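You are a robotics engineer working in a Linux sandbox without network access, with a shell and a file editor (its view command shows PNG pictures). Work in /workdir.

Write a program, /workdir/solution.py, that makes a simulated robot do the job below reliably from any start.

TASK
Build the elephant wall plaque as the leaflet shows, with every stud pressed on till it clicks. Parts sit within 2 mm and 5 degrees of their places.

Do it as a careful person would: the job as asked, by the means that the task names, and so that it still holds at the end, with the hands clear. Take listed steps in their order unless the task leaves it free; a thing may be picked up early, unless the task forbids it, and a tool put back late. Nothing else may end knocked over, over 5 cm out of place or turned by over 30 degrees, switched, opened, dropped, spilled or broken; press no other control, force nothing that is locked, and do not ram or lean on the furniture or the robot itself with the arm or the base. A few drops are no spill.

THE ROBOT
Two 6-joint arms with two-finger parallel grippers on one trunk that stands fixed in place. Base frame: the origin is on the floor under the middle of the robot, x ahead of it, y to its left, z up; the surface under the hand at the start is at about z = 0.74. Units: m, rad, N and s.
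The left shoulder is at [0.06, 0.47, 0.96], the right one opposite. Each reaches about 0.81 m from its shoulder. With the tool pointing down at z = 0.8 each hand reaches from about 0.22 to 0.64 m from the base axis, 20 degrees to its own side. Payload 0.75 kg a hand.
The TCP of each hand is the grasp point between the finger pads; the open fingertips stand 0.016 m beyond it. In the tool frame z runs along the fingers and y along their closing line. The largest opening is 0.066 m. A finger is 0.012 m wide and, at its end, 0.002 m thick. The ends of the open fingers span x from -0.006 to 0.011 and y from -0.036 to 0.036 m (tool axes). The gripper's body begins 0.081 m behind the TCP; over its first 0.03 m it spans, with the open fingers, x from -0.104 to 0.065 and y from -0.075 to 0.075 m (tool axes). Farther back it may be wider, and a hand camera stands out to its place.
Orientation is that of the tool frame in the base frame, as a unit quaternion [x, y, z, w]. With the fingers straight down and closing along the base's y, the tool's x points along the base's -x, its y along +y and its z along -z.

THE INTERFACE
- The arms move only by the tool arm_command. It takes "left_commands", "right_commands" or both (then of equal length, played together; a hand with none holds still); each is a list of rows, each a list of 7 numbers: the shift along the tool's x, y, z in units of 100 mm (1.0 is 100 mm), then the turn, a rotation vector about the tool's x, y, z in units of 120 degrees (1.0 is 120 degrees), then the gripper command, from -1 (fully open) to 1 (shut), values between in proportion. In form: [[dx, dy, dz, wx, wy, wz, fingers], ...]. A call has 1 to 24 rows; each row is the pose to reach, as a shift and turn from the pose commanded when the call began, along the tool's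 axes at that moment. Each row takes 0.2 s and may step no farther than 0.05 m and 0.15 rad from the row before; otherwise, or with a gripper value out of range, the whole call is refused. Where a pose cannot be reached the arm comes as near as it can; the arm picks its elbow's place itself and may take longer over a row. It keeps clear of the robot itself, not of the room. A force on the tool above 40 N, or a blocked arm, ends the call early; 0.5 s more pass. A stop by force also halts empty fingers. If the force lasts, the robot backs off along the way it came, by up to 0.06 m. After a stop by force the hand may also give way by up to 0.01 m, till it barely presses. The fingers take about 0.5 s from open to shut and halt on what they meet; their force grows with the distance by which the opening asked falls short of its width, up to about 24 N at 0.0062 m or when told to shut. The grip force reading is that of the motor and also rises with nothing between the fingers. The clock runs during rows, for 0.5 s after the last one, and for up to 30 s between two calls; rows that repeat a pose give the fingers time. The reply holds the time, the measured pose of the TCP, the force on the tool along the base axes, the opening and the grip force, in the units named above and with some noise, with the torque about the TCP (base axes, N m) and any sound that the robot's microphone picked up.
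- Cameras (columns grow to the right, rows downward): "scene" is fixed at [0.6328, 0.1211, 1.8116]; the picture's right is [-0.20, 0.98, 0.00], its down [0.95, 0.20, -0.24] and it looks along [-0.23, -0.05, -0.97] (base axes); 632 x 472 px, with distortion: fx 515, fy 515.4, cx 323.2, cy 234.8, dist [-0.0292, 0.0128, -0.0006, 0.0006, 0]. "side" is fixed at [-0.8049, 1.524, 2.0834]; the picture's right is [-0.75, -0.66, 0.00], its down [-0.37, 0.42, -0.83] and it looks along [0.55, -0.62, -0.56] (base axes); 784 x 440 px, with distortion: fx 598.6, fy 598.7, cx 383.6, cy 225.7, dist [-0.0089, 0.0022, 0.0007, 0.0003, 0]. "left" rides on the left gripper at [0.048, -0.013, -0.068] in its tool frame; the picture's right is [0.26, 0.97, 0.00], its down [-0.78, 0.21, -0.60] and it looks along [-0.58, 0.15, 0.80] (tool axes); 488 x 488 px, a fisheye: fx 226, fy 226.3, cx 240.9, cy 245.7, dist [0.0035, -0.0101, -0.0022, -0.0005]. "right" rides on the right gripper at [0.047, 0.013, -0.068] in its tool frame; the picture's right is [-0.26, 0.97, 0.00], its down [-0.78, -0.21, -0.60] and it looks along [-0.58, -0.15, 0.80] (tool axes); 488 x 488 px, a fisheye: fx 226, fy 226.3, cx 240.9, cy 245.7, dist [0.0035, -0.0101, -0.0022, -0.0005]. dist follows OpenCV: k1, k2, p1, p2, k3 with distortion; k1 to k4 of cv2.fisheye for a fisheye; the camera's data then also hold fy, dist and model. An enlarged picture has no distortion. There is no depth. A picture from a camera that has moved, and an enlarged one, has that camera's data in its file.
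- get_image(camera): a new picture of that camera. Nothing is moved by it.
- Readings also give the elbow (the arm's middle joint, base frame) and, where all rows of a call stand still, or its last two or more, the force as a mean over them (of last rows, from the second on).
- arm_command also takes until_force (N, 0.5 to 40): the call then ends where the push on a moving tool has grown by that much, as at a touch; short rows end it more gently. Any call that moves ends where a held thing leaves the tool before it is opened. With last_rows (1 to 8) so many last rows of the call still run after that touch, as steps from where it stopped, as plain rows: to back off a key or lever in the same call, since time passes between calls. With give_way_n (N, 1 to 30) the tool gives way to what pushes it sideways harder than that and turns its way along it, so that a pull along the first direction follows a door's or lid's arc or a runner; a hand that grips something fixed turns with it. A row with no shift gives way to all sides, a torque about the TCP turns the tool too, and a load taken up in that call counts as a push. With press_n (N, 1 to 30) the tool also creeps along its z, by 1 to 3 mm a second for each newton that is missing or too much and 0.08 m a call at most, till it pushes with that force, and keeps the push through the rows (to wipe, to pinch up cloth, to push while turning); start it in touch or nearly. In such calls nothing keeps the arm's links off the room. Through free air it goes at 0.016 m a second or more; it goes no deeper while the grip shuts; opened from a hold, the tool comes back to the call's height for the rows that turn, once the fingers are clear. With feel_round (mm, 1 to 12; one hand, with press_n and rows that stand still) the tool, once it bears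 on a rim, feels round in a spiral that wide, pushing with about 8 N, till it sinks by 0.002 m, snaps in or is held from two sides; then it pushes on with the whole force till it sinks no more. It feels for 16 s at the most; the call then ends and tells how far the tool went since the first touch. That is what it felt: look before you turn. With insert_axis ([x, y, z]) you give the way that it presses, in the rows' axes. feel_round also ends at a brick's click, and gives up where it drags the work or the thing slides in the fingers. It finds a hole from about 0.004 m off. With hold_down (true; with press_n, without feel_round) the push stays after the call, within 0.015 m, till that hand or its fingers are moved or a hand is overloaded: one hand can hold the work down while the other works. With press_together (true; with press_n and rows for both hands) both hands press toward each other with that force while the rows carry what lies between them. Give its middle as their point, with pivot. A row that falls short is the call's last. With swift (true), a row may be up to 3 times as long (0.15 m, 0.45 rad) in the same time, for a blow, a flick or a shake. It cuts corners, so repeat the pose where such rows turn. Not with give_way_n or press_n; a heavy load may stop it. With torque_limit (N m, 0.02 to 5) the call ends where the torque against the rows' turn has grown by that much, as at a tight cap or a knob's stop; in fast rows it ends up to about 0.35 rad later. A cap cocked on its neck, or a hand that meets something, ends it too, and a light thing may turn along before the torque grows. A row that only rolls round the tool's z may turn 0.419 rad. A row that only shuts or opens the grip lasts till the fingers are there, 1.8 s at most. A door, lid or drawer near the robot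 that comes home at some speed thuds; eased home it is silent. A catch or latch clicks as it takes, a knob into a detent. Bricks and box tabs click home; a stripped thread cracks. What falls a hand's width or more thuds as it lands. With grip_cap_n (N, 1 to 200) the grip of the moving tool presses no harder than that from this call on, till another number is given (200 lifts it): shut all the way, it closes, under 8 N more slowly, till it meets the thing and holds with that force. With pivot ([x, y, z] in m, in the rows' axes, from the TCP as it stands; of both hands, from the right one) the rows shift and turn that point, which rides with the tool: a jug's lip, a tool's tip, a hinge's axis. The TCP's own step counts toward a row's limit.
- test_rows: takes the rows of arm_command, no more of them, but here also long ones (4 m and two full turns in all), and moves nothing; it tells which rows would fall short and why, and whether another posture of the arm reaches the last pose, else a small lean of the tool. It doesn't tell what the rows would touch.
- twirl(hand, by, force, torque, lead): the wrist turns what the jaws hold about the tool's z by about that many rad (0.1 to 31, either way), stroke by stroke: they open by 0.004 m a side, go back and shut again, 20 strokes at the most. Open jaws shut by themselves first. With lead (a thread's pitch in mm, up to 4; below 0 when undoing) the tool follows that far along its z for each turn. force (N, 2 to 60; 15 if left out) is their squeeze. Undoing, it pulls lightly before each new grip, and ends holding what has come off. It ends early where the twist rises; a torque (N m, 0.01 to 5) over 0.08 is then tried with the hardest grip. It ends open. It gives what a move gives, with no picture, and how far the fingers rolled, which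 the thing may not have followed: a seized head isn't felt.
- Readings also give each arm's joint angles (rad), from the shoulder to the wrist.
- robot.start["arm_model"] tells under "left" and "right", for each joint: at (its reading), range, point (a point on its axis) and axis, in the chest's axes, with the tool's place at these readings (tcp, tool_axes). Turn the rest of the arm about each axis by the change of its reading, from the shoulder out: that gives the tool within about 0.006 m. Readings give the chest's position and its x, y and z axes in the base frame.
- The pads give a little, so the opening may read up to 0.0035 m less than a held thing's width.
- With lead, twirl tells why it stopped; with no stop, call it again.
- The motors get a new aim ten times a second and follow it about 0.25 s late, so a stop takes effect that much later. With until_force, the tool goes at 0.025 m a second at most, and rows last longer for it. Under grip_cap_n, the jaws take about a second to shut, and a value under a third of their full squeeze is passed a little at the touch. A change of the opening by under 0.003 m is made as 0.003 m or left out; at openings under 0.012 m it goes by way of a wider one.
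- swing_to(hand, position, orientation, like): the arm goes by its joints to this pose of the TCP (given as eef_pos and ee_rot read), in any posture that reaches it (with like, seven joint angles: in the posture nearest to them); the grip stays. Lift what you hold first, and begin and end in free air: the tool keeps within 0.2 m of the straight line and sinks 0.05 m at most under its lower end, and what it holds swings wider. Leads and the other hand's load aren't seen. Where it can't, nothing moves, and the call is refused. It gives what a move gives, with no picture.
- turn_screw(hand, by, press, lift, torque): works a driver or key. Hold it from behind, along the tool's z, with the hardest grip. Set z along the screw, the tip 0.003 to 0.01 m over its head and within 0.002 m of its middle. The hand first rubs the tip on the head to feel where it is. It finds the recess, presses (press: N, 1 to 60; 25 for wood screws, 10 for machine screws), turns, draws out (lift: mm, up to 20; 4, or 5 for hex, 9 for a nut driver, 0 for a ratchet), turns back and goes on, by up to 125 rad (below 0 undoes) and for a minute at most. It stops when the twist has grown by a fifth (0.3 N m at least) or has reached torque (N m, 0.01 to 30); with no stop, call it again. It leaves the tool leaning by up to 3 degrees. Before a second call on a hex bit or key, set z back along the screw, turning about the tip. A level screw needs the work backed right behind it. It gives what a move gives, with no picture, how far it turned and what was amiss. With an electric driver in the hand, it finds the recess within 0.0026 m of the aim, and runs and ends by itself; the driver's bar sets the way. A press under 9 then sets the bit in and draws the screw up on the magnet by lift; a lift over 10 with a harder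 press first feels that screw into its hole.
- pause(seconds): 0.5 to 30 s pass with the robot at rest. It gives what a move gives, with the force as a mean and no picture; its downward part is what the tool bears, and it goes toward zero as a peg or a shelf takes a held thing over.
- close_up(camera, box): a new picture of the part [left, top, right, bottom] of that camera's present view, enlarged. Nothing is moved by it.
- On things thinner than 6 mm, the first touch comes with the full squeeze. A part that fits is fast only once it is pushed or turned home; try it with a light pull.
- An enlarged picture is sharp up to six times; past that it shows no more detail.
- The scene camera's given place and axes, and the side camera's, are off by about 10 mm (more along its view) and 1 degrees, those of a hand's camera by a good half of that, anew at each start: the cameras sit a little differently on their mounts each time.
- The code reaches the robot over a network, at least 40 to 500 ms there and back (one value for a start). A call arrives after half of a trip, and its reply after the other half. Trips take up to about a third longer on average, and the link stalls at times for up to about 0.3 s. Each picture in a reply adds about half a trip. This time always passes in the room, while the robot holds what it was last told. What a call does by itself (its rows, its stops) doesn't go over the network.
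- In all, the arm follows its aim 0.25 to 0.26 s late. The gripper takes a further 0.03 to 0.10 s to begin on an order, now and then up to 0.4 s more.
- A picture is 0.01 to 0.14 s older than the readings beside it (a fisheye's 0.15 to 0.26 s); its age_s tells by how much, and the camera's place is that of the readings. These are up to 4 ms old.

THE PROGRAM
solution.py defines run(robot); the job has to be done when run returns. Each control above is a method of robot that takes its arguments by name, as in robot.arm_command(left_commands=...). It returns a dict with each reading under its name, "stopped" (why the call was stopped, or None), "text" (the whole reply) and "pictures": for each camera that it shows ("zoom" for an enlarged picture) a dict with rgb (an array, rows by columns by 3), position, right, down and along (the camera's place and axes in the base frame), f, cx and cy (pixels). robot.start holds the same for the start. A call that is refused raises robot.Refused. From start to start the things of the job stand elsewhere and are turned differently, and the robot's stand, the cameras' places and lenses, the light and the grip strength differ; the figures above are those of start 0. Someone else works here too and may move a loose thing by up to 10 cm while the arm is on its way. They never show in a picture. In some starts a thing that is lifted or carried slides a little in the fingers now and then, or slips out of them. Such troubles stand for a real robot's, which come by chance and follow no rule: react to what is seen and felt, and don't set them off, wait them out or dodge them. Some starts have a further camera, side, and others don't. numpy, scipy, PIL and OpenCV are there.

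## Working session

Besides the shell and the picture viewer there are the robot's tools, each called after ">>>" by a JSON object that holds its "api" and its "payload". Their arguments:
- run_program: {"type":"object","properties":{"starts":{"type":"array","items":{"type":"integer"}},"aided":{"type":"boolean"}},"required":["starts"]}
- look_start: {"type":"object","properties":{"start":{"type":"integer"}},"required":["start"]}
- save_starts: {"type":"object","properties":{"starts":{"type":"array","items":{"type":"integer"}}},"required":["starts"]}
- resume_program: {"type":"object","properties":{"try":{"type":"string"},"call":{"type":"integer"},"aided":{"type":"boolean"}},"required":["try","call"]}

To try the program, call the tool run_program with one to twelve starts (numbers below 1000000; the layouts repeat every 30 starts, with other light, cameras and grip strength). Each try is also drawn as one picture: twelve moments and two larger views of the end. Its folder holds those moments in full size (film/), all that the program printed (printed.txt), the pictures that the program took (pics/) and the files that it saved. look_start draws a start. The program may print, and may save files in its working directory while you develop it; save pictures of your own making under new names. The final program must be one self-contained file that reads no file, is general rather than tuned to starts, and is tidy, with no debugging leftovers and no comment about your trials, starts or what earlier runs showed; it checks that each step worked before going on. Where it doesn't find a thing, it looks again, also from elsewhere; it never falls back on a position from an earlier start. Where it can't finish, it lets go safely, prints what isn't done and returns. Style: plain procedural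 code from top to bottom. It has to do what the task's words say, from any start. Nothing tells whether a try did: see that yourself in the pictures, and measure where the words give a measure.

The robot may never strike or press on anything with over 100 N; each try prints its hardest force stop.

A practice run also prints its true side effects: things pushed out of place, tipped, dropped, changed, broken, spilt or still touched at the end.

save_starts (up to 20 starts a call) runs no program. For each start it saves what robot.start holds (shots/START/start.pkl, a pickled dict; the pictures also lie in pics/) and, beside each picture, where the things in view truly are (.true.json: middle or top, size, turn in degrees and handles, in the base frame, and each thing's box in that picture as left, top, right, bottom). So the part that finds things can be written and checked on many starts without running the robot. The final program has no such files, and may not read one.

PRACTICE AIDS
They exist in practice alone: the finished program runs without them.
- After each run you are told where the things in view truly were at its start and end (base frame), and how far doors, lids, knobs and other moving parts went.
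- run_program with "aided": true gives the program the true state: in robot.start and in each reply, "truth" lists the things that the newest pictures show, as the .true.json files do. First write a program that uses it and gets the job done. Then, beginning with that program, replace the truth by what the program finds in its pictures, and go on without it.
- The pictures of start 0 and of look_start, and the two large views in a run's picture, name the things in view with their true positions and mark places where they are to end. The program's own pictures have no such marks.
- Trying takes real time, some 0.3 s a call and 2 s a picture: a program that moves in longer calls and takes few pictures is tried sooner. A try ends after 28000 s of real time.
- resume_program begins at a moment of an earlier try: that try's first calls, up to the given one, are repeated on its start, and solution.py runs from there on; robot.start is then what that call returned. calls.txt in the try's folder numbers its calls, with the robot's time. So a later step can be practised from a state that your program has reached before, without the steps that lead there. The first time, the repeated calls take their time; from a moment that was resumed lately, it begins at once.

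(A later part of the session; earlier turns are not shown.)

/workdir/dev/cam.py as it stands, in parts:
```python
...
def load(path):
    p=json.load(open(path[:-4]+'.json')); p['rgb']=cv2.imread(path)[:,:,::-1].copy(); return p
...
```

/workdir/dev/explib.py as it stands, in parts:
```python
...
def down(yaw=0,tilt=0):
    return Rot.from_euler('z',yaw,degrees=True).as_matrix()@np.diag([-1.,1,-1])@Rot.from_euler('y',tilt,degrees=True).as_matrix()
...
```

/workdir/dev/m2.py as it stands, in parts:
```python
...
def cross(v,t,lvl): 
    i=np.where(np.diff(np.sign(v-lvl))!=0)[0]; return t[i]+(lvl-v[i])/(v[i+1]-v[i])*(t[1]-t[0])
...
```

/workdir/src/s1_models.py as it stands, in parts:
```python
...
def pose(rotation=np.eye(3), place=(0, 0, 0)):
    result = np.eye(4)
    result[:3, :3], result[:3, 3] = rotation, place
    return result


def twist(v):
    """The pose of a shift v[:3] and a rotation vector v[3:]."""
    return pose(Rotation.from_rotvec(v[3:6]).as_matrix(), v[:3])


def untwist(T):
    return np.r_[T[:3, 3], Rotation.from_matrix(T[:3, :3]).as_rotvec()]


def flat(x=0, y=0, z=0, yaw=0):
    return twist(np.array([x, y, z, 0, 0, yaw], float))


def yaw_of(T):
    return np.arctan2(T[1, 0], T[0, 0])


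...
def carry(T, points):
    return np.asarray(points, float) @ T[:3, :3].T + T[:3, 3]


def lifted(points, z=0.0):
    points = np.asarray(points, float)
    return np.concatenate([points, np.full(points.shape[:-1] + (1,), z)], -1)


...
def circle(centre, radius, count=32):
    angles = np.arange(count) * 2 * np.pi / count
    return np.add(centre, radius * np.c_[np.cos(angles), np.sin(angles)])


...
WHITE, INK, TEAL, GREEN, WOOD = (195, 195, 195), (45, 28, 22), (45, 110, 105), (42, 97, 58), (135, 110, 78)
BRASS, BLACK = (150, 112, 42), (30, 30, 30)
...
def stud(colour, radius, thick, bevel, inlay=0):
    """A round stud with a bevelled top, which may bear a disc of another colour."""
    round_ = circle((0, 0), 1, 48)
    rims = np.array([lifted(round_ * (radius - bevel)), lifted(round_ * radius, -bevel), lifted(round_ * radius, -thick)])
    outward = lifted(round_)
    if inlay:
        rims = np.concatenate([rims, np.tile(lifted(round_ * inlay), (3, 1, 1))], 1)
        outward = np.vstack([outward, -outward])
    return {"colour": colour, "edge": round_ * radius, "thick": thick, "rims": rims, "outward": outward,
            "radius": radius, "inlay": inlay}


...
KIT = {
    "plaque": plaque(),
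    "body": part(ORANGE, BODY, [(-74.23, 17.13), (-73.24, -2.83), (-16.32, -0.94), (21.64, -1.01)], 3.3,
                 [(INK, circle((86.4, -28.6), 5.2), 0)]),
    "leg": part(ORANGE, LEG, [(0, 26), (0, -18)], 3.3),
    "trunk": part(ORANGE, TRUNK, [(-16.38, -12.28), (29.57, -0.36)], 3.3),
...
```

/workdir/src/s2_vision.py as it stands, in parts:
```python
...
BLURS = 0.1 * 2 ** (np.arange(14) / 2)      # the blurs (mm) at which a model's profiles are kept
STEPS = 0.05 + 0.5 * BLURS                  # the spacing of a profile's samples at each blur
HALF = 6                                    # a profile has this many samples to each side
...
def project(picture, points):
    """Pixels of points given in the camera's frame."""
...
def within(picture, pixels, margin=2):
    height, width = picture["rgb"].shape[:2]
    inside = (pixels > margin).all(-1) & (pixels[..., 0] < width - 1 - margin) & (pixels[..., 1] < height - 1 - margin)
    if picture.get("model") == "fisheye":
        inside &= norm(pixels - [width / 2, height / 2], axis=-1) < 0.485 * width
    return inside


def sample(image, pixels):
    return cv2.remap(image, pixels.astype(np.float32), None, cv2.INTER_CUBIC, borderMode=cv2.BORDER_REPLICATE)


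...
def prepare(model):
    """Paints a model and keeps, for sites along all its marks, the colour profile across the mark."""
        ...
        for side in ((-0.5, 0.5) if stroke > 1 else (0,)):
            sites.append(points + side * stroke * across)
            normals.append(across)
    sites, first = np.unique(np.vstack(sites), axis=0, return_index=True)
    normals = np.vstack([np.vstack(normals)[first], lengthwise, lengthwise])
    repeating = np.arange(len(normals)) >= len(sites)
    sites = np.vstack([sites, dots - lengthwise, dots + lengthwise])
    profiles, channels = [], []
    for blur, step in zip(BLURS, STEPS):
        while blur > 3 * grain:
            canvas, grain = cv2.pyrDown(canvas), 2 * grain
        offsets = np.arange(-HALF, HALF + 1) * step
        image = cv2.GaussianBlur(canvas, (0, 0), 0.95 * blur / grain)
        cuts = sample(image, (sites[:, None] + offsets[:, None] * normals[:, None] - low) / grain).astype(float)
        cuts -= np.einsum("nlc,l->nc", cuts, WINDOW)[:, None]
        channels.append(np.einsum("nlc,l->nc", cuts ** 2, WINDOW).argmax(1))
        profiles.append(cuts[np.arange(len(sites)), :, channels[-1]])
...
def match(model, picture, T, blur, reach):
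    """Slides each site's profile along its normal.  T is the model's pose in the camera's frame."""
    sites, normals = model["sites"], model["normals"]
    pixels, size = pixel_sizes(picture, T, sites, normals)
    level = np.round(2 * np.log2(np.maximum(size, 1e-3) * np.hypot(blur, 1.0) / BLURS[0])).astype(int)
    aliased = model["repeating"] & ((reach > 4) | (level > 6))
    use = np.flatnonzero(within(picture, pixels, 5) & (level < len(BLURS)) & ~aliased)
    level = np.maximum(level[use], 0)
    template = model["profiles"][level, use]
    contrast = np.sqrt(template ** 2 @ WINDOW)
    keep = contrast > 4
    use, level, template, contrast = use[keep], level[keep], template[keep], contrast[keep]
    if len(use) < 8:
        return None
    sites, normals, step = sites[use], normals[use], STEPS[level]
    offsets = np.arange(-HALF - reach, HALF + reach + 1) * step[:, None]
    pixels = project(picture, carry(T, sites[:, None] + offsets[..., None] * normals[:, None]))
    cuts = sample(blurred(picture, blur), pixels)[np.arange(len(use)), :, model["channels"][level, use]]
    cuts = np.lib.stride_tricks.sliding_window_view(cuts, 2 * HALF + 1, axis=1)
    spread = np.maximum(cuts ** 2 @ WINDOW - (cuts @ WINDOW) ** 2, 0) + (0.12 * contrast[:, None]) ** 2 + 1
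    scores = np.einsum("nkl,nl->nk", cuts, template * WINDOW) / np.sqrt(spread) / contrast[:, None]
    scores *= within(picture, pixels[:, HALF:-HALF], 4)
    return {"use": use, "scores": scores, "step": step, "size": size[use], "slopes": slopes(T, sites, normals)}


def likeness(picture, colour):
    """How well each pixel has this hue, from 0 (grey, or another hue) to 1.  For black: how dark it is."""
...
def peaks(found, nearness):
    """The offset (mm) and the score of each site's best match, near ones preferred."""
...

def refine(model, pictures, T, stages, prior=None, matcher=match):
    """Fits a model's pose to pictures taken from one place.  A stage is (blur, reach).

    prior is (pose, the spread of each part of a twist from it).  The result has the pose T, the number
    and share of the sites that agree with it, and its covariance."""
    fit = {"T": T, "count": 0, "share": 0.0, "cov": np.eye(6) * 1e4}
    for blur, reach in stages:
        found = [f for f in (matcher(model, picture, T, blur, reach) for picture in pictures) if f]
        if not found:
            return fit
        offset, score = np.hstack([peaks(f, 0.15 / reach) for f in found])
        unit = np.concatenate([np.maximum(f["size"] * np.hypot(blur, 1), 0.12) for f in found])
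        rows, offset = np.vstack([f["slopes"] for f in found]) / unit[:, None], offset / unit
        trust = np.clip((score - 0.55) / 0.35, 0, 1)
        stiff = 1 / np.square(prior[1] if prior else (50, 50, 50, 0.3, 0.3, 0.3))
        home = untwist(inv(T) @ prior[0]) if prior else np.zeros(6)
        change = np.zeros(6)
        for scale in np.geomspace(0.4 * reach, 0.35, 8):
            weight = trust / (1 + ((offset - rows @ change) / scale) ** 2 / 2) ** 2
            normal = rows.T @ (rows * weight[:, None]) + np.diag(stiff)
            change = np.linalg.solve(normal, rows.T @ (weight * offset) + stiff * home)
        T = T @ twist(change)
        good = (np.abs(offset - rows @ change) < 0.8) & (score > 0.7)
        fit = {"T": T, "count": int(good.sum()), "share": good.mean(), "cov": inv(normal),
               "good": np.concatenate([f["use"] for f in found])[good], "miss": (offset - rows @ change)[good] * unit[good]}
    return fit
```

View /tmp/a.png

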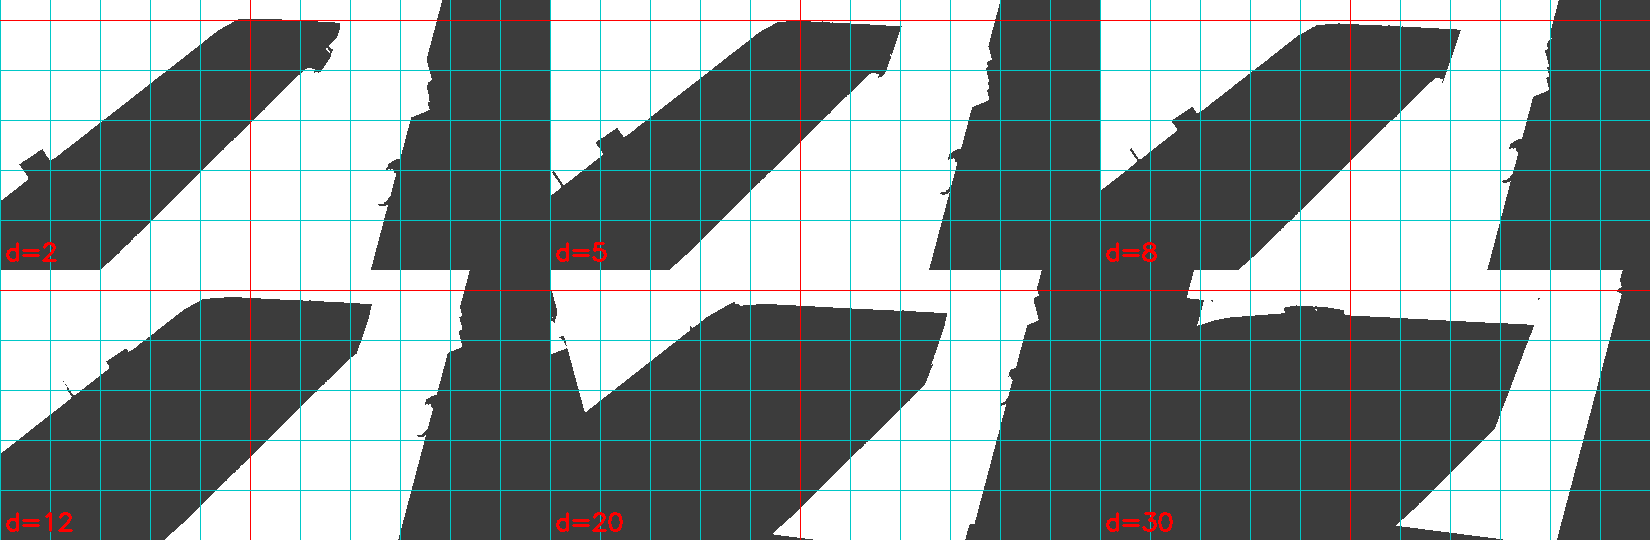

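```bash
cd /workdir; python - <<'E'
p='src/s1_models.py'; s=open(p).read()
s+='''
# The plaque's pins: x, y and height.
PINS = {
    "trunk": (-114, 14, 16.6), "eye": (-68, 26, 26.8), "upper neck": (-38, 24, 37), "lower neck": (-37, 4, 29.4),
    "front back": (20, 6, 26.8), "rear back": (58, 6, 26.8), "roof": (39, 64, 16.6), "seat": (39, 47, 9),
    "hip 1": (-24, -22, 9), "hip 2": (14, -22, 9), "hip 3": (56, -22, 9), "hip 4": (92, -20, 9),
    "foot 1": (-30.88, -65.46, 16.6), "foot 2": (12.46, -65.97, 16.6),
    "foot 3": (57.54, -65.97, 16.6), "foot 4": (99.64, -63.33, 16.6),
}
LAYER = 10.1

# The leaflet's steps in their order: the kind of thing, the layers below it and the pins for its holes.
STEPS = (
    [("body", 0, ["upper neck", "lower neck", "front back", "rear back"])]
    + [("leg", 0, [f"hip {k}", f"foot {k}"]) for k in (1, 2, 3, 4)]
    + [("howdah", 0, ["roof", "seat"]), ("trunk", 0, ["trunk", "eye"])]
    + [("cloth", 1, ["front back", "rear back"]), ("head", 1, ["eye", "upper neck", "lower neck"])]
    + [("ear", 2, ["upper neck", "lower neck"])]
    + [("yellow stud", 1, [f"foot {k}"]) for k in (1, 2, 3, 4)]
    + [("mirror stud", 1, ["trunk"]), ("mirror stud", 3, ["upper neck"]), ("mirror stud", 1, ["roof"])]
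    + [("mirror stud", 2, ["front back"]), ("mirror stud", 2, ["rear back"]), ("black stud", 2, ["eye"])]
)


def place_of(kind, layers, pins):
    """The pose on the plaque that puts a thing's holes over these pins."""
    holes, spots = KIT[kind]["holes"] @ [1, 1j], np.array([PINS[pin][:2] for pin in pins]) @ [1, 1j]
    yaw = np.angle(np.vdot(holes - holes.mean(), spots - spots.mean()))
    middle = spots.mean() - holes.mean() * np.exp(1j * yaw)
    return flat(middle.real, middle.imag, layers * LAYER + KIT[kind]["thick"], yaw)
'''
s=s.replace('''            "radius": radius, "inlay": inlay}''','''            "holes": np.zeros((1, 2)), "radius": radius, "inlay": inlay}''')
s=s.replace('''def lifted(points''','''def raised(T, height):
    return flat(z=height) @ T


def lifted(points''')
open(p,'w').write(s)
p='src/s2_vision.py'; s=open(p).read()
s=s.replace('STEPS = 0.05 + 0.5 * BLURS                  #','SPACINGS = 0.05 + 0.5 * BLURS               #').replace('zip(BLURS, STEPS)','zip(BLURS, SPACINGS)').replace('STEPS[level]','SPACINGS[level]')
open(p,'w').write(s)
E
cat > src/s3_kin.py <<'E'


# ---------------------------------------------------------------- the arms' geometry

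JOINTS = [0, 1, 3, 4, 5, 6]             # the third of the seven readings is no joint
DOWN = np.diag([-1.0, 1.0, -1.0])       # the tool pointing down, its camera toward the robot
TIP = np.array([1.5, 0, 16])            # midway between the fingers' ends, in the tool frame
WRIST = np.array([0, 0, -200])
STRETCH = 592                           # the farthest the wrist goes from the shoulder


def read_chain(start, hand):
    """An arm's joints and tool as the robot tells them."""
    model = start["arm_model"][hand]
    chest = pose(np.array(start["chest axes"]).T, 1000 * np.array(start["chest position"]))
    axes = np.array(model["axis"])[JOINTS] @ chest[:3, :3].T
    tool = pose(Rotation.from_matrix(np.array(model["tool_axes"]).T).as_matrix(), 1000 * np.array(model["tcp"]))
    return {"at": np.array(model["at"])[JOINTS], "range": np.array(model["range"])[JOINTS],
            "points": carry(chest, 1000 * np.array(model["point"])[JOINTS]),
            "axes": axes / norm(axes, axis=1)[:, None], "tool": chest @ tool}


def read_tool(reply, hand):
    return pose(Rotation.from_quat(reply[hand + "_ee_rot"]).as_matrix(), 1000 * np.array(reply[hand + "_eef_pos"]))


def read_camera(picture):
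    axes = np.array([picture["right"], picture["down"], picture["along"]]).T
    return pose(Rotation.from_matrix(axes).as_matrix(), 1000 * np.array(picture["position"]))


def forward(chain, q):
    """The tool's pose at joint angles q, and the 6 x 6 Jacobian of its shift and turn."""
    T, points, axes = np.eye(4), np.zeros((6, 3)), np.zeros((6, 3))
    for k in range(6):
        points[k], axes[k] = carry(T, chain["points"][k]), T[:3, :3] @ chain["axes"][k]
        turn = cv2.Rodrigues(chain["axes"][k] * (q[k] - chain["at"][k]))[0]
        T = T @ pose(turn, chain["points"][k] - turn @ chain["points"][k])
    T = T @ chain["tool"]
    return T, np.vstack([np.cross(axes, T[:3, 3] - points).T, axes.T])


def gap(T, goal):
    """The shift and the turn, both along the base's axes, that lead from T to goal."""
    return np.r_[goal[:3, 3] - T[:3, 3], Rotation.from_matrix(goal[:3, :3] @ T[:3, :3].T).as_rotvec()]


def solve(chain, goal, q):
    """The joint angles near q that bring the tool to goal."""
    for _ in range(20):
        T, jacobian = forward(chain, q)
        step = np.linalg.solve(jacobian.T @ jacobian + 1e-5 * np.eye(6), jacobian.T @ gap(T, goal))
        q = q + step / max(1, np.abs(step).max() / 0.3)
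        if np.abs(step).max() < 1e-5:
            break
    return q


def stretch(chain, T):
    return norm(carry(T, WRIST) - chain["points"][1])


def drawn_in(chain, T, limit=STRETCH):
    """The pose, shifted level toward the shoulder if the wrist would be farther from it than limit."""
    out = carry(T, WRIST) - chain["points"][1]
    share = min(1, np.sqrt(max(limit ** 2 - out[2] ** 2, 1)) / norm(out[:2]))
    return flat(*(share - 1) * out[:2]) @ T


def posture(chain, goal):
    """The joint angles for a pose, elbow up and wrist bent down."""
    out = carry(goal, WRIST) - chain["points"][1]
    bearing, rise = np.arctan2(out[1], out[0]), np.arctan2(out[2], norm(out[:2]))
    bend, sign = np.arccos(min(norm(out), 600) / 606), np.sign(chain["axes"][0, 2])
    shoulder, elbow = np.pi / 2 - rise - bend - 0.197, 2 * bend + 0.197
    roll = bearing - np.arctan2(-goal[0, 1], goal[1, 1])
    q = solve(chain, goal, np.array([sign * bearing, shoulder, elbow, 0, np.pi - shoulder - elbow, sign * roll]))
    return np.r_[q[:5], (q[5] + np.pi) % (2 * np.pi) - np.pi]


def in_range(chain, q):
    return (q > chain["range"][:, 0] + 0.12).all() and (q < chain["range"][:, 1] - 0.12).all()


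def line(chain, q, goal):
    """Joint angles along a straight line to goal.  The tool turns about the vertical, so its load stays level."""
    start, change = forward(chain, q)[0], posture(chain, goal) - q
    turn = goal[:3, :3] @ start[:3, :3].T
    spin = np.arctan2(turn[1, 0] - turn[0, 1], turn[0, 0] + turn[1, 1])
    spin += 2 * np.pi * np.round((np.sign(chain["axes"][0, 2]) * (change[0] - change[5]) - spin) / (2 * np.pi))
    lean = Rotation.from_matrix(flat(yaw=-spin)[:3, :3] @ turn).as_rotvec()
    shift = goal[:3, 3] - start[:3, 3]
    count = int(max(np.hypot(spin, norm(lean)) / 0.11, norm(shift) / 25)) + 1
    path = []
    for share in np.arange(1, count + 1) / count:
        rotation = flat(yaw=share * spin)[:3, :3] @ cv2.Rodrigues(share * lean)[0] @ start[:3, :3]
        q = solve(chain, drawn_in(chain, pose(rotation, start[:3, 3] + share * shift), STRETCH + 6), q)
        path.append(q)
    return path


def leaning(place, yaw=0, lean=0):
    """The tool at a place, turned by yaw.  A lean above 0 points it outward and lowers the camera's side."""
    return flat(*place, yaw) @ twist(np.array([0, 0, 0, 0, -lean, 0])) @ pose(DOWN)
E
cat > src/s4_move.py <<'E'


# ---------------------------------------------------------------- moving

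ARMS = {}       # for each hand: its chain as told and as calibrated, its camera, its readings and its last command
WORK = {"plaque": None, "loose": [], "fitted": []}      # the plaque's pose, and the things beside it and on it


def set_up(robot):
    for hand in ("left", "right"):
        chain = read_chain(robot.start, hand)
        mount = inv(read_tool(robot.start, hand)) @ read_camera(robot.start["pictures"][hand])
        ARMS[hand] = {"hand": hand, "told": chain, "true": chain, "mount": mount, "camera": mount,
                      "lens": robot.start["pictures"][hand], "opening": 66, "way": np.zeros(6), "load": None}
    note(robot.start)
    for arm in ARMS.values():
        arm["aim"] = arm["q"] + sag(arm, arm["q"])[0]
    for model in KIT.values():
        if "marks" in model:
            prepare(model)


def note(reply):
    """Keeps a reply's readings.  The joint angles are coarse, so the tool's pose is blended into them."""
    for hand, arm in ARMS.items():
        q = np.array(reply[hand + "_joint angles"])[JOINTS]
        T, jacobian = forward(arm["told"], q)
        weights = 0.0007 / np.repeat([0.1, 0.0008], 3)
        rows, misses = jacobian * weights[:, None], gap(T, read_tool(reply, hand)) * weights
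        arm["q"] = q + np.linalg.solve(rows.T @ rows + np.eye(6), rows.T @ misses)
        arm["width"] = 1000 * reply[hand + "_gripper_width"]


def tool(arm):
    return forward(arm["true"], arm["q"])[0]


def sag(arm, q):
    """How far each joint's command has to lie beyond q for the arm's weight, and how far for its friction."""
    lever = -forward(arm["told"], q)[1][2, 1] / 500
    return (np.array([0, 9.8 - 29.4 * lever, -9, 0, 0, 0]) / 1000,
            np.array([5.5, 15.2 * lever - 2.8, 7, 2, 2.5, 4.5]) / 1000)


def play(robot, arm, aims, **options):
    """Sends joint commands as rows.  Returns the last reply."""
    for first in range(0, len(aims), 24):
        base = inv(forward(arm["told"], arm["aim"])[0])
        steps = [untwist(base @ forward(arm["told"], aim)[0]) for aim in aims[first:first + 24]]
        rows = [np.round(np.r_[v[:3] / 100, v[3:] / np.radians(120), 1 - arm["opening"] / 33], 5).tolist() for v in steps]
        reply = robot.arm_command(**{arm["hand"] + "_commands": rows}, **options)
        note(reply)
        arm["aim"] = arm["q"] if reply["stopped"] else aims[first:first + 24][-1]
        if reply["stopped"]:
            dbg("STOPPED", reply["stopped"])  #D
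            break
    return reply


def move(robot, arm, *goals, rest=3):
    """Takes the tool along straight lines through these poses, and lets it come to rest."""
    path, aims = [arm["q"]], []
    for goal in goals:
        path += line(arm["true"], path[-1], goal)
    for before, q in zip(path, path[1:]):
        arm["way"] = np.clip(arm["way"] + (q - before) / 0.002, -1, 1)
        weight, friction = sag(arm, q)
        aims.append(q + weight + arm["way"] * friction)
    if np.abs(aims[0] - path[1] + path[0] - arm["aim"]).max() > 0.03:
        aims.insert(0, arm["q"] + sag(arm, arm["q"])[0])
    if play(robot, arm, aims + aims[-1:] * rest)["stopped"]:
        raise RuntimeError(f"the {arm['hand']} arm met something on its way")
    if rest:
        weight, friction = sag(arm, arm["q"])
        arm["aim"] = arm["q"] + weight + np.clip(arm["aim"] - arm["q"] - weight, -friction - 0.006, friction + 0.006)


def nudge(robot, arm, shift, count=1, **options):
    """Shifts the command without any turn, which the arm follows most truly."""
    start = forward(arm["told"], arm["aim"])[0]
    shift = start[:3, :3] @ forward(arm["true"], arm["aim"])[0][:3, :3].T @ shift
    aims = [solve(arm["told"], flat(*shift * (k + 1) / count) @ start, arm["aim"]) for k in range(count)]
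    return play(robot, arm, aims, **options)


def grip(robot, arm, opening):
    arm["opening"] = np.clip(opening, 0, 66)
    return play(robot, arm, [arm["aim"]] * 3)


def sink(robot, arm, goal, point, gates, room):
    """Lowers the tool to goal, steering a point that rides with it.  Returns the height that is left.

    A gate is a height at which something could be met; there the point has to be in line to within room."""
    lag = waited = 0
    for _ in range(30):
        T, jacobian = forward(arm["true"], arm["q"])
        miss = carry(goal, point) - carry(T, point)
        height, miss = -miss[2], miss * [1, 1, 0]
        TRACE.append("%.1f/%.1f" % (height, norm(miss)))  #D
        if height < 0.7 or lag > 7:
            break
        gate = max([gate for gate in gates if gate < height + 1], default=None)
        if gate is None:
            drop = height + 0.3
        elif height > gate + 4:
            drop = height - gate - 2.5
        elif norm(miss) > room and waited < 6:
            drop, waited = 0.4, waited + 1
        else:
            drop = min(max(height - gate, 0) + 3, height + 0.3)
        across = jacobian[:3, 0] / norm(jacobian[:3, 0])
        shift = np.clip(0.45 * miss, -3, 3) - [0, 0, drop]
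        if abs(miss @ across) > 0.25:
            way = np.sign(miss @ across)
            shift += (way - arm["way"][0]) * 0.0039 * jacobian[:3, 0]
            arm["way"][0] = way
        if nudge(robot, arm, shift, int(drop / 8) + 1)["stopped"]:
            break
        lag = max(0, lag + drop - carry(T, point)[2] + carry(tool(arm), point)[2] - 0.3)
    dbg("sink", " ".join(TRACE)); TRACE.clear()  #D
    return height


def travel(robot, arm, goal, rest=3):
    """Goes up, across and down to goal.  A wide turn is made over the near half of the table."""
    start, stops = tool(arm), []
    wide = norm(gap(start, goal)[3:]) > 0.5
    for T in (start, goal):
        T = raised(T, max(0, WORK["plaque"][2, 3] + 62 - carry(T, TIP)[2]))
        stops.append([T, flat(x=min(0, WORK["plaque"][0, 3] - 20 - T[0, 3]) * wide) @ T])
    way = [start] + stops[0] + stops[1][::-1] + [goal]
    move(robot, arm, *[T for before, T in zip(way, way[1:]) if T is goal or norm(gap(before, T)) > 2], rest=rest)


def park(robot, arm):
    """Takes a hand up and back to its own side, out of the other's way."""
    home = leaning(arm["told"]["points"][1] * [1, 0.9, 0] + [240, 0, 950])
    if norm(gap(tool(arm), home)[:3]) > 30:
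        if WORK["plaque"] is None:
            move(robot, arm, home, rest=0)
        else:
            travel(robot, arm, home, rest=0)


def take_turn(robot, arm):
    for other in ARMS.values():
        if other is not arm:
            park(robot, other)
E
cat > src/s5_look.py <<'E'


# ---------------------------------------------------------------- looking

FAR_MARKS = [(4, 8), (3, 8), (2, 8), (1.4, 8)]
NEAR_MARKS = [(1.4, 8), (1, 8), (0.6, 6), (0.6, 4)]
OUTLINE = [(3, 10), (2, 6), (1.4, 4)]


def shoot(robot, arm):
    """A picture from a hand's camera, with the joint angles and the camera's true pose."""
    picture = robot.get_image(camera=arm["hand"])["pictures"][arm["hand"]]
    picture["q"] = arm["q"] = solve(arm["told"], read_camera(picture) @ inv(arm["mount"]), arm["q"])
    picture["pose"] = tool(arm) @ arm["camera"]
    return picture


def zoom(robot, arm, points):
    """An enlarged picture of these points, and the turn from the hand camera's axes to its own."""
    pixels = project(arm["lens"], carry(inv(tool(arm) @ arm["camera"]), points))
    middle = np.clip((pixels.min(0) + pixels.max(0)) / 2, 60, 428)
    half = np.clip(np.ptp(pixels, axis=0).max() / 2 + 10, 42, min(120, middle.min(), 487 - middle.max()))
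    picture = robot.close_up(camera=arm["hand"], box=np.r_[middle - half, middle + half].astype(int).tolist())
    picture = picture["pictures"]["zoom"]
    turn = (forward(arm["told"], arm["q"])[0] @ arm["mount"])[:3, :3].T @ read_camera(picture)[:3, :3]
    picture["pose"] = tool(arm) @ arm["camera"] @ pose(turn)
    return picture


def overhead(picture, centre, radius, step):
    """A square of level ground round centre: its points, their pixels and which of them the picture shows."""
    span = np.arange(-radius, radius + step, step)
    points = lifted(np.stack(np.meshgrid(span, span), -1)) + centre
    pixels = project(picture, carry(inv(picture["pose"]), points))
    return points, pixels, within(picture, pixels)


def summits(scores, least, count):
    """The rows and columns of the highest local maxima."""
    found = np.argwhere((scores >= cv2.dilate(scores, np.ones((13, 13)))) & (scores > least))
    return [tuple(at) for at in sorted(found, key=lambda at: -scores[tuple(at)])[:count]]


def seek_plaque(picture, height):
    """The plaque's pose as told by its two teal flowers and its border, or None."""
    points, pixels, shown = overhead(picture, (420, 0, height), 500, 2.0)
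    teal = cv2.blur(sample(likeness(picture, TEAL), pixels) * shown, (13, 13))
    flowers = [points[at] for at in summits(teal, 0.08, 6)]
    fits = []
    for one in flowers:
        for other in flowers:
            if abs(norm(one - other) - np.hypot(236, 148)) < 35:
                T = flat(*(one + other) / 2, np.arctan2(*(one - other)[1::-1]) - np.arctan2(74, 118))
                fits.append(refine(KIT["plaque"], picture, T, FAR_MARKS + NEAR_MARKS[1:], (T, (20, 20, 20, 0.05, 0.05, 0.1))))
    best = max(fits, key=lambda fit: fit["count"], default=None)
    dbg("seek plaque", [f["count"] for f in fits])  #D
    return flat(*best["T"][:3, 3], yaw_of(best["T"])) if best and best["count"] > 250 else None


def find_plaque(robot):
    """Looks for the plaque with the hands parked, and then from several places above the table."""
    for arm in ARMS.values():
        park(robot, arm)
    height = 753 if WORK["plaque"] is None else WORK["plaque"][2, 3]
    for hand, place, yaw in (("left", (380, 180, 960), -1.4), ("right", (360, -60, 960), 1.4), ("left", (340, 60, 980), 0),
                             ("left", (400, 320, 960), -1.4), ("right", (380, -240, 960), 1.4)):
        take_turn(robot, ARMS[hand])
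        move(robot, ARMS[hand], raised(tool(ARMS[hand]), max(0, 900 - tool(ARMS[hand])[2, 3])), leaning(place, yaw))
        found = seek_plaque(shoot(robot, ARMS[hand]), height)
        if found is not None:
            return found
    raise RuntimeError("the plaque isn't to be seen")


def fit_arm(arm, views, tips):
    """Fits the joints' offsets, the camera's mount and the stand's place to views of the plaque and fingertips."""
    def corrected(x):
        stand = WORK["plaque"] @ twist(x[12:]) @ inv(WORK["plaque"])
        told = arm["told"]
        return dict(told, at=told["at"] - x[:6], points=carry(stand, told["points"]), tool=stand @ told["tool"],
                    axes=told["axes"] @ stand[:3, :3].T), arm["mount"] @ twist(x[6:12])

    def misses(x):
        chain, camera = corrected(x)
        found = [weight @ untwist(inv(forward(chain, q)[0] @ camera @ T) @ WORK["plaque"]) for q, T, weight in views]
        if tips is not None:
            found.append((carry(camera, tips) - TIP)[1:] / 0.1)
        return np.concatenate(found + [x / spread])

    spread = np.r_[[0.05] * 6, [6] * 3, [0.012] * 3, 20, 20, 12, 0.008, 0.008, 0.08]
    result = least_squares(misses, np.zeros(18), x_scale=spread, loss="soft_l1")
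    arm["true"], arm["camera"] = corrected(result.x)
    arm["x"] = result.x  #D
    return np.abs(result.fun[:6 * len(views)]).reshape(-1, 6).max(1)


def view_plaque(arm, picture):
    """A view for fit_arm: the joint angles, the plaque in the camera's frame and the weight of that."""
    picture["pose"] = forward(arm["true"], picture["q"])[0] @ arm["camera"]
    fit = refine(KIT["plaque"], picture, WORK["plaque"], FAR_MARKS + NEAR_MARKS[1:])
    weight = inv(np.linalg.cholesky(4 * fit["cov"] + np.diag(np.repeat([0.3, 0.001], 3) ** 2)))
    return fit["count"], (picture["q"], inv(picture["pose"]) @ fit["T"], weight)


def view_tips(arm, pictures):
    """Where the point between the open fingertips lies in the camera's frame."""
    sites = np.array([[x, side * (arm["width"] / 2 + 0.14), 0] for side in (1, -1) for x in np.linspace(-2, 5, 12)])
    model = {"colour": BLACK, "rims": sites[None], "outward": -np.sign(sites) * [0, 1, 0]}
    T, found = pose(DOWN @ np.diag([-1, -1, 1]), TIP), []
    for picture in pictures:
        fit = refine(model, dict(picture, pose=arm["camera"]), T, OUTLINE, (T, (0.01, 3, 3, 1e-4, 1e-4, 1e-4)), match_outline)
        if fit["share"] > 0.8:
            found.append(carry(inv(arm["camera"]), fit["T"][:3, 3]))
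    return np.median(found, axis=0) if len(found) > 2 else None


def calibrate(robot, arm):
    """Looks at the plaque from a round of poses and learns where the hand truly is."""
    take_turn(robot, arm)
    for attempt in range(3):
        middle, side = WORK["plaque"][:3, 3], np.sign(arm["told"]["points"][1, 1])
        bearing = np.arctan2(*(middle - arm["told"]["points"][1])[1::-1])
        pictures, views = [], []
        for out, across, height, roll, lean in ((-70, 0, 190, 0, 0), (-20, 70, 120, -70, 0), (0, 30, 110, -155, -20),
                                                (-130, 40, 110, -20, 10), (-20, -30, 100, 10, 20), (-20, -70, 110, 70, 0),
                                                (20, -10, 120, 150, -25), (0, 0, 95, 30, -10)):
            place = middle + carry(flat(yaw=bearing), (out, side * across, height))
            goal = drawn_in(arm["true"], leaning(place, bearing + side * np.radians(roll), np.radians(lean)), 570)
            travel(robot, arm, flat(x=min(0, middle[0] + 10 - goal[0, 3])) @ goal)
            pictures.append(shoot(robot, arm))
            count, view = view_plaque(arm, pictures[-1])
            if count > 250:
                views.append(view)
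                fit_arm(arm, views, None)
        seen = [view_plaque(arm, picture) for picture in pictures]
        views = [view for count, view in seen if count > 250]
        misses = fit_arm(arm, views, view_tips(arm, pictures)) if views else np.zeros(0)
        dbg("calibrate", arm["hand"], [c for c, v in seen], misses.round(1), np.degrees(arm["x"][:6]).round(1), arm["x"][6:9].round(1), arm["x"][12:15].round(1))  #D
        if (misses < 3).sum() >= 6 - attempt:
            return
        WORK["plaque"] = find_plaque(robot)
        take_turn(robot, arm)
    raise RuntimeError(f"the {arm['hand']} hand's camera can't make out the plaque")


def stencil(model, yaw, step):
    """Weights that sum a thing's own ground and take off a band round it."""
    half = int(norm(model["edge"], axis=1).max() / step) + 7
    inside = np.zeros((2 * half + 1, 2 * half + 1), np.uint8)
    cv2.fillPoly(inside, [np.round(16 * (carry(flat(yaw=yaw), lifted(model["edge"]))[:, :2] / step + half)).astype(np.int32)], 1, shift=4)
    band = cv2.dilate(inside, np.ones((3, 3)), iterations=5) - cv2.dilate(inside, np.ones((3, 3)), iterations=2)
    if model.get("inlay"):
        cv2.circle(inside, (half, half), int(model["inlay"] / step), 0, -1)
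    return inside / inside.sum() - band / band.sum()


def seek(picture, kinds, centre, radius):
    """The things of these kinds that lie flat within radius of centre."""
    level = WORK["plaque"][2, 3] + 1
    points, pixels, shown = overhead(picture, (*centre[:2], level), radius + 50, 1.5)
    found = []
    for kind in kinds:
        model = KIT[kind]
        like = sample(likeness(picture, model["colour"]), pixels) * shown
        yaws = [0] if "radius" in model else np.radians(np.arange(0, 360, 10))
        scores = np.array([cv2.filter2D(like, -1, stencil(model, yaw, 1.5)) for yaw in yaws])
        best = scores.max(0) * (norm(points[..., :2] - centre[:2], axis=-1) < radius)
        for at in summits(best, 0.2, 9):
            fits = []
            for k in np.argsort(-scores[:, at[0], at[1]])[:4]:
                T = flat(*points[at], yaws[k])
                fits.append(refine(model, picture, T, OUTLINE, (T, (8, 8, 4, 0.005, 0.005, 0.2)), match_outline))
            fit = max(fits, key=lambda fit: fit["count"])
            share = fit["count"] / len(model["outward"])
            if share > 0.6 and abs(fit["T"][2, 3] - level) < 18:
                found.append({"kind": kind, "T": fit["T"], "merit": share * np.sqrt(best[at]), "share": share, "score": best[at]})
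    return distinct(found)


def outline_of(thing):
    return carry(thing["T"], lifted(KIT[thing["kind"]]["edge"]))


def distinct(things):
    """Of things that would overlap, keeps the likeliest; a larger or a coloured one counts for more."""
    kept = []
    for thing in sorted(things, key=lambda t: -t["merit"] * (1 + 0.5 * ("marks" in KIT[t["kind"]]) - 0.5 * (t["kind"] == "black stud"))):
        inner = (0.7 * outline_of(thing) + 0.3 * thing["T"][:3, 3])[::4, :2]
        shapes = [outline_of(other)[:, :2].astype(np.float32) for other in kept]
        if not any(np.mean([cv2.pointPolygonTest(shape, tuple(p), False) > 0 for p in inner]) > 0.3 for shape in shapes):
            kept.append(thing)
    return kept
E
python - <<'E'
p='/workdir/src/s2_vision.py'; s=open(p).read()
i=s.index('def refine(')
s=s[:i]+'''def refine(model, pictures, T, stages, prior=None, matcher=match):
    """Fits a model's pose to a picture, or to a list of them.  A stage is (blur, reach).

    prior is (pose, the spread of each part of a twist from it).  The result has the pose T, the number
    and share of the sites that agree with it, and its covariance."""
    pictures = pictures if isinstance(pictures, list) else [pictures]
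    fit = {"T": T, "count": 0, "share": 0.0, "cov": np.eye(6) * 1e4}
    for blur, reach in stages:
        found = [f for f in (matcher(model, picture, inv(picture["pose"]) @ T, blur, reach) for picture in pictures) if f]
        if not found:
            return dict(fit, count=0, share=0.0)
        offset, score = np.hstack([peaks(f, 0.15 / reach) for f in found])
        unit = np.concatenate([np.maximum(f["size"] * np.hypot(blur, 1), 0.12) for f in found])
        rows, offset = np.vstack([f["slopes"] for f in found]) / unit[:, None], offset / unit
        trust = np.clip((score - 0.55) / 0.35, 0, 1)
        stiff = 1 / np.square(prior[1] if prior else (50, 50, 50, 0.3, 0.3, 0.3))
        home = untwist(inv(T) @ prior[0]) if prior else np.zeros(6)
        change = np.zeros(6)
        for scale in np.geomspace(0.4 * reach, 0.35, 8):
            weight = trust / (1 + ((offset - rows @ change) / scale) ** 2 / 2) ** 2
            normal = rows.T @ (rows * weight[:, None]) + np.diag(stiff)
            change = np.linalg.solve(normal, rows.T @ (weight * offset) + stiff * home)
        T = T @ twist(change)
        good = (np.abs(offset - rows @ change) < 0.8) & (score > 0.7)
        fit = {"T": T, "count": int(good.sum()), "share": good.mean(), "cov": inv(normal)}
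        fit["good"] = np.concatenate([f["use"] for f in found])[good]  #D
    return fit
'''
open(p,'w').write(s)
E
cat > dev/dbg.py <<'E'


# ---- debugging aids (stripped from the final build)
import pickle, time
np.set_printoptions(precision=2, suppress=True, linewidth=200)
TRACE, LOG, DBG = [], [], []
def dbg(*a):
    DBG.append("[%d] " % len(LOG) + " ".join(str(x) for x in a))
class Spy:
    def __init__(s, robot): s.robot = robot; s.start = robot.start; s.Refused = robot.Refused
    def __getattr__(s, name):
        def f(**k):
            r = getattr(s.robot, name)(**k)
            LOG.append({"name": name, "args": k, "reply": {a: b for a, b in r.items() if a not in ("pictures",)}, "pics": r.get("pictures"),
                        "cal": {h: (a["true"], a["camera"]) for h, a in ARMS.items()}, "plaque": WORK["plaque"]})
            return r
        return f
def dump(robot):
    for e in LOG:
        for p in (e["pics"] or {}).values():
            for k in [k for k in p if not isinstance(k, str)]: del p[k]
            p["png"] = cv2.imencode(".png", p.pop("rgb"))[1]
    for a in ARMS.values():
        a["lens"] = {k: v for k, v in a["lens"].items() if isinstance(k, str)}
    pickle.dump({"log": LOG, "start": robot.start, "arms": ARMS, "work": WORK}, open("log.pkl", "wb"))
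    open("dbg.txt", "w").write("\n".join(DBG) + "\n")
E
cat > dev/x1.py <<'E'
def run(robot):
    robot = Spy(robot)
    try:
        set_up(robot)
        WORK["plaque"] = find_plaque(robot)
        for arm in ARMS.values():
            calibrate(robot, arm)
            side = np.sign(arm["told"]["points"][1, 1])
            for off in (200, 340, 480):
                travel(robot, arm, drawn_in(arm["true"], leaning((420, WORK["plaque"][1, 3] + side * off, 930), -side * 1.5)))
                shoot(robot, arm)["survey"] = True
    finally:
        dump(robot)
E
cat > dev/mk.sh <<'E'
#!/bin/sh
# mk.sh exp.py : experiment on top of src (without s9)
cd /workdir; cat src/s[0-8]*.py dev/dbg.py dev/$1 > solution.py; python -m py_compile solution.py
E
cat > dev/util.py <<'E'
import json,pickle,sys,os,time,glob
import numpy as np
for f in sorted(glob.glob('/workdir/src/s[0-8]*.py'))+['/workdir/dev/dbg.py']: exec(compile(open(f).read(),f,'exec'))
np.set_printoptions(precision=2, suppress=True, linewidth=200)
def deg6(T):
    v=untwist(T); v[3:]=np.degrees(v[3:]); return v
def overlay(p,items,scale=1):
    im=cv2.resize(p['rgb'][:,:,::-1],None,fx=scale,fy=scale,interpolation=cv2.INTER_CUBIC)
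    for model,fit in items:
        T=inv(p['pose'])@fit['T']
        if 'sites' in model and not fit.get('outline'): S=model['sites']
        else:
            eye,rims,n=inv(T)[:3,3],model['rims'],model['outward']; S=rims[(((rims-eye)*eye[2]/(eye[2]-rims[...,2:]))*n).sum(-1).argmax(0),np.arange(len(n))]
        uv=(project(p,carry(T,S))+.5)*scale-.5; g=np.zeros(len(uv),bool); g[[i for i in fit.get('good',[]) if i<len(g)]]=True
        for q,ok in zip(uv,g): cv2.circle(im,tuple(np.round(q*16).astype(int)),12,(0,255,0) if ok else (255,0,0),-1,cv2.LINE_AA,4)
    return im
def grid(ims,n=3,size=None):
    if size: ims=[cv2.resize(i,(size,size),interpolation=cv2.INTER_AREA) for i in ims]
    ims=list(ims)+[np.zeros_like(ims[0])]*(-len(ims)%n); cv2.imwrite('/tmp/a.png',np.vstack([np.hstack(ims[i:i+n]) for i in range(0,len(ims),n)]))
def last(k=1): return sorted(glob.glob('/workdir/runs/*'))[-k]
def truth(s):
    th={}
    for f in glob.glob(f'/workdir/shots/{s}/pics/*.true.json'):
        for t in json.load(open(f))['things']: th[(t['name'],tuple(t['centre']))]=t
    return list(th.values())
def loadlog(d):
    D=pickle.load(open(f'/workdir/runs/{os.path.basename(d)}/log.pkl','rb')); ARMS.update(D['arms']); WORK.update(D['work'])
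    if 'sites' not in KIT['plaque']: [prepare(m) for m in KIT.values() if 'marks' in m]
    return D['log']
def pic(e):
    p=dict(list(e['pics'].values())[0]); p['rgb']=cv2.imdecode(p['png'],1); return p
E
sh dev/mk.sh x1.py
```

```text
(no output)
```

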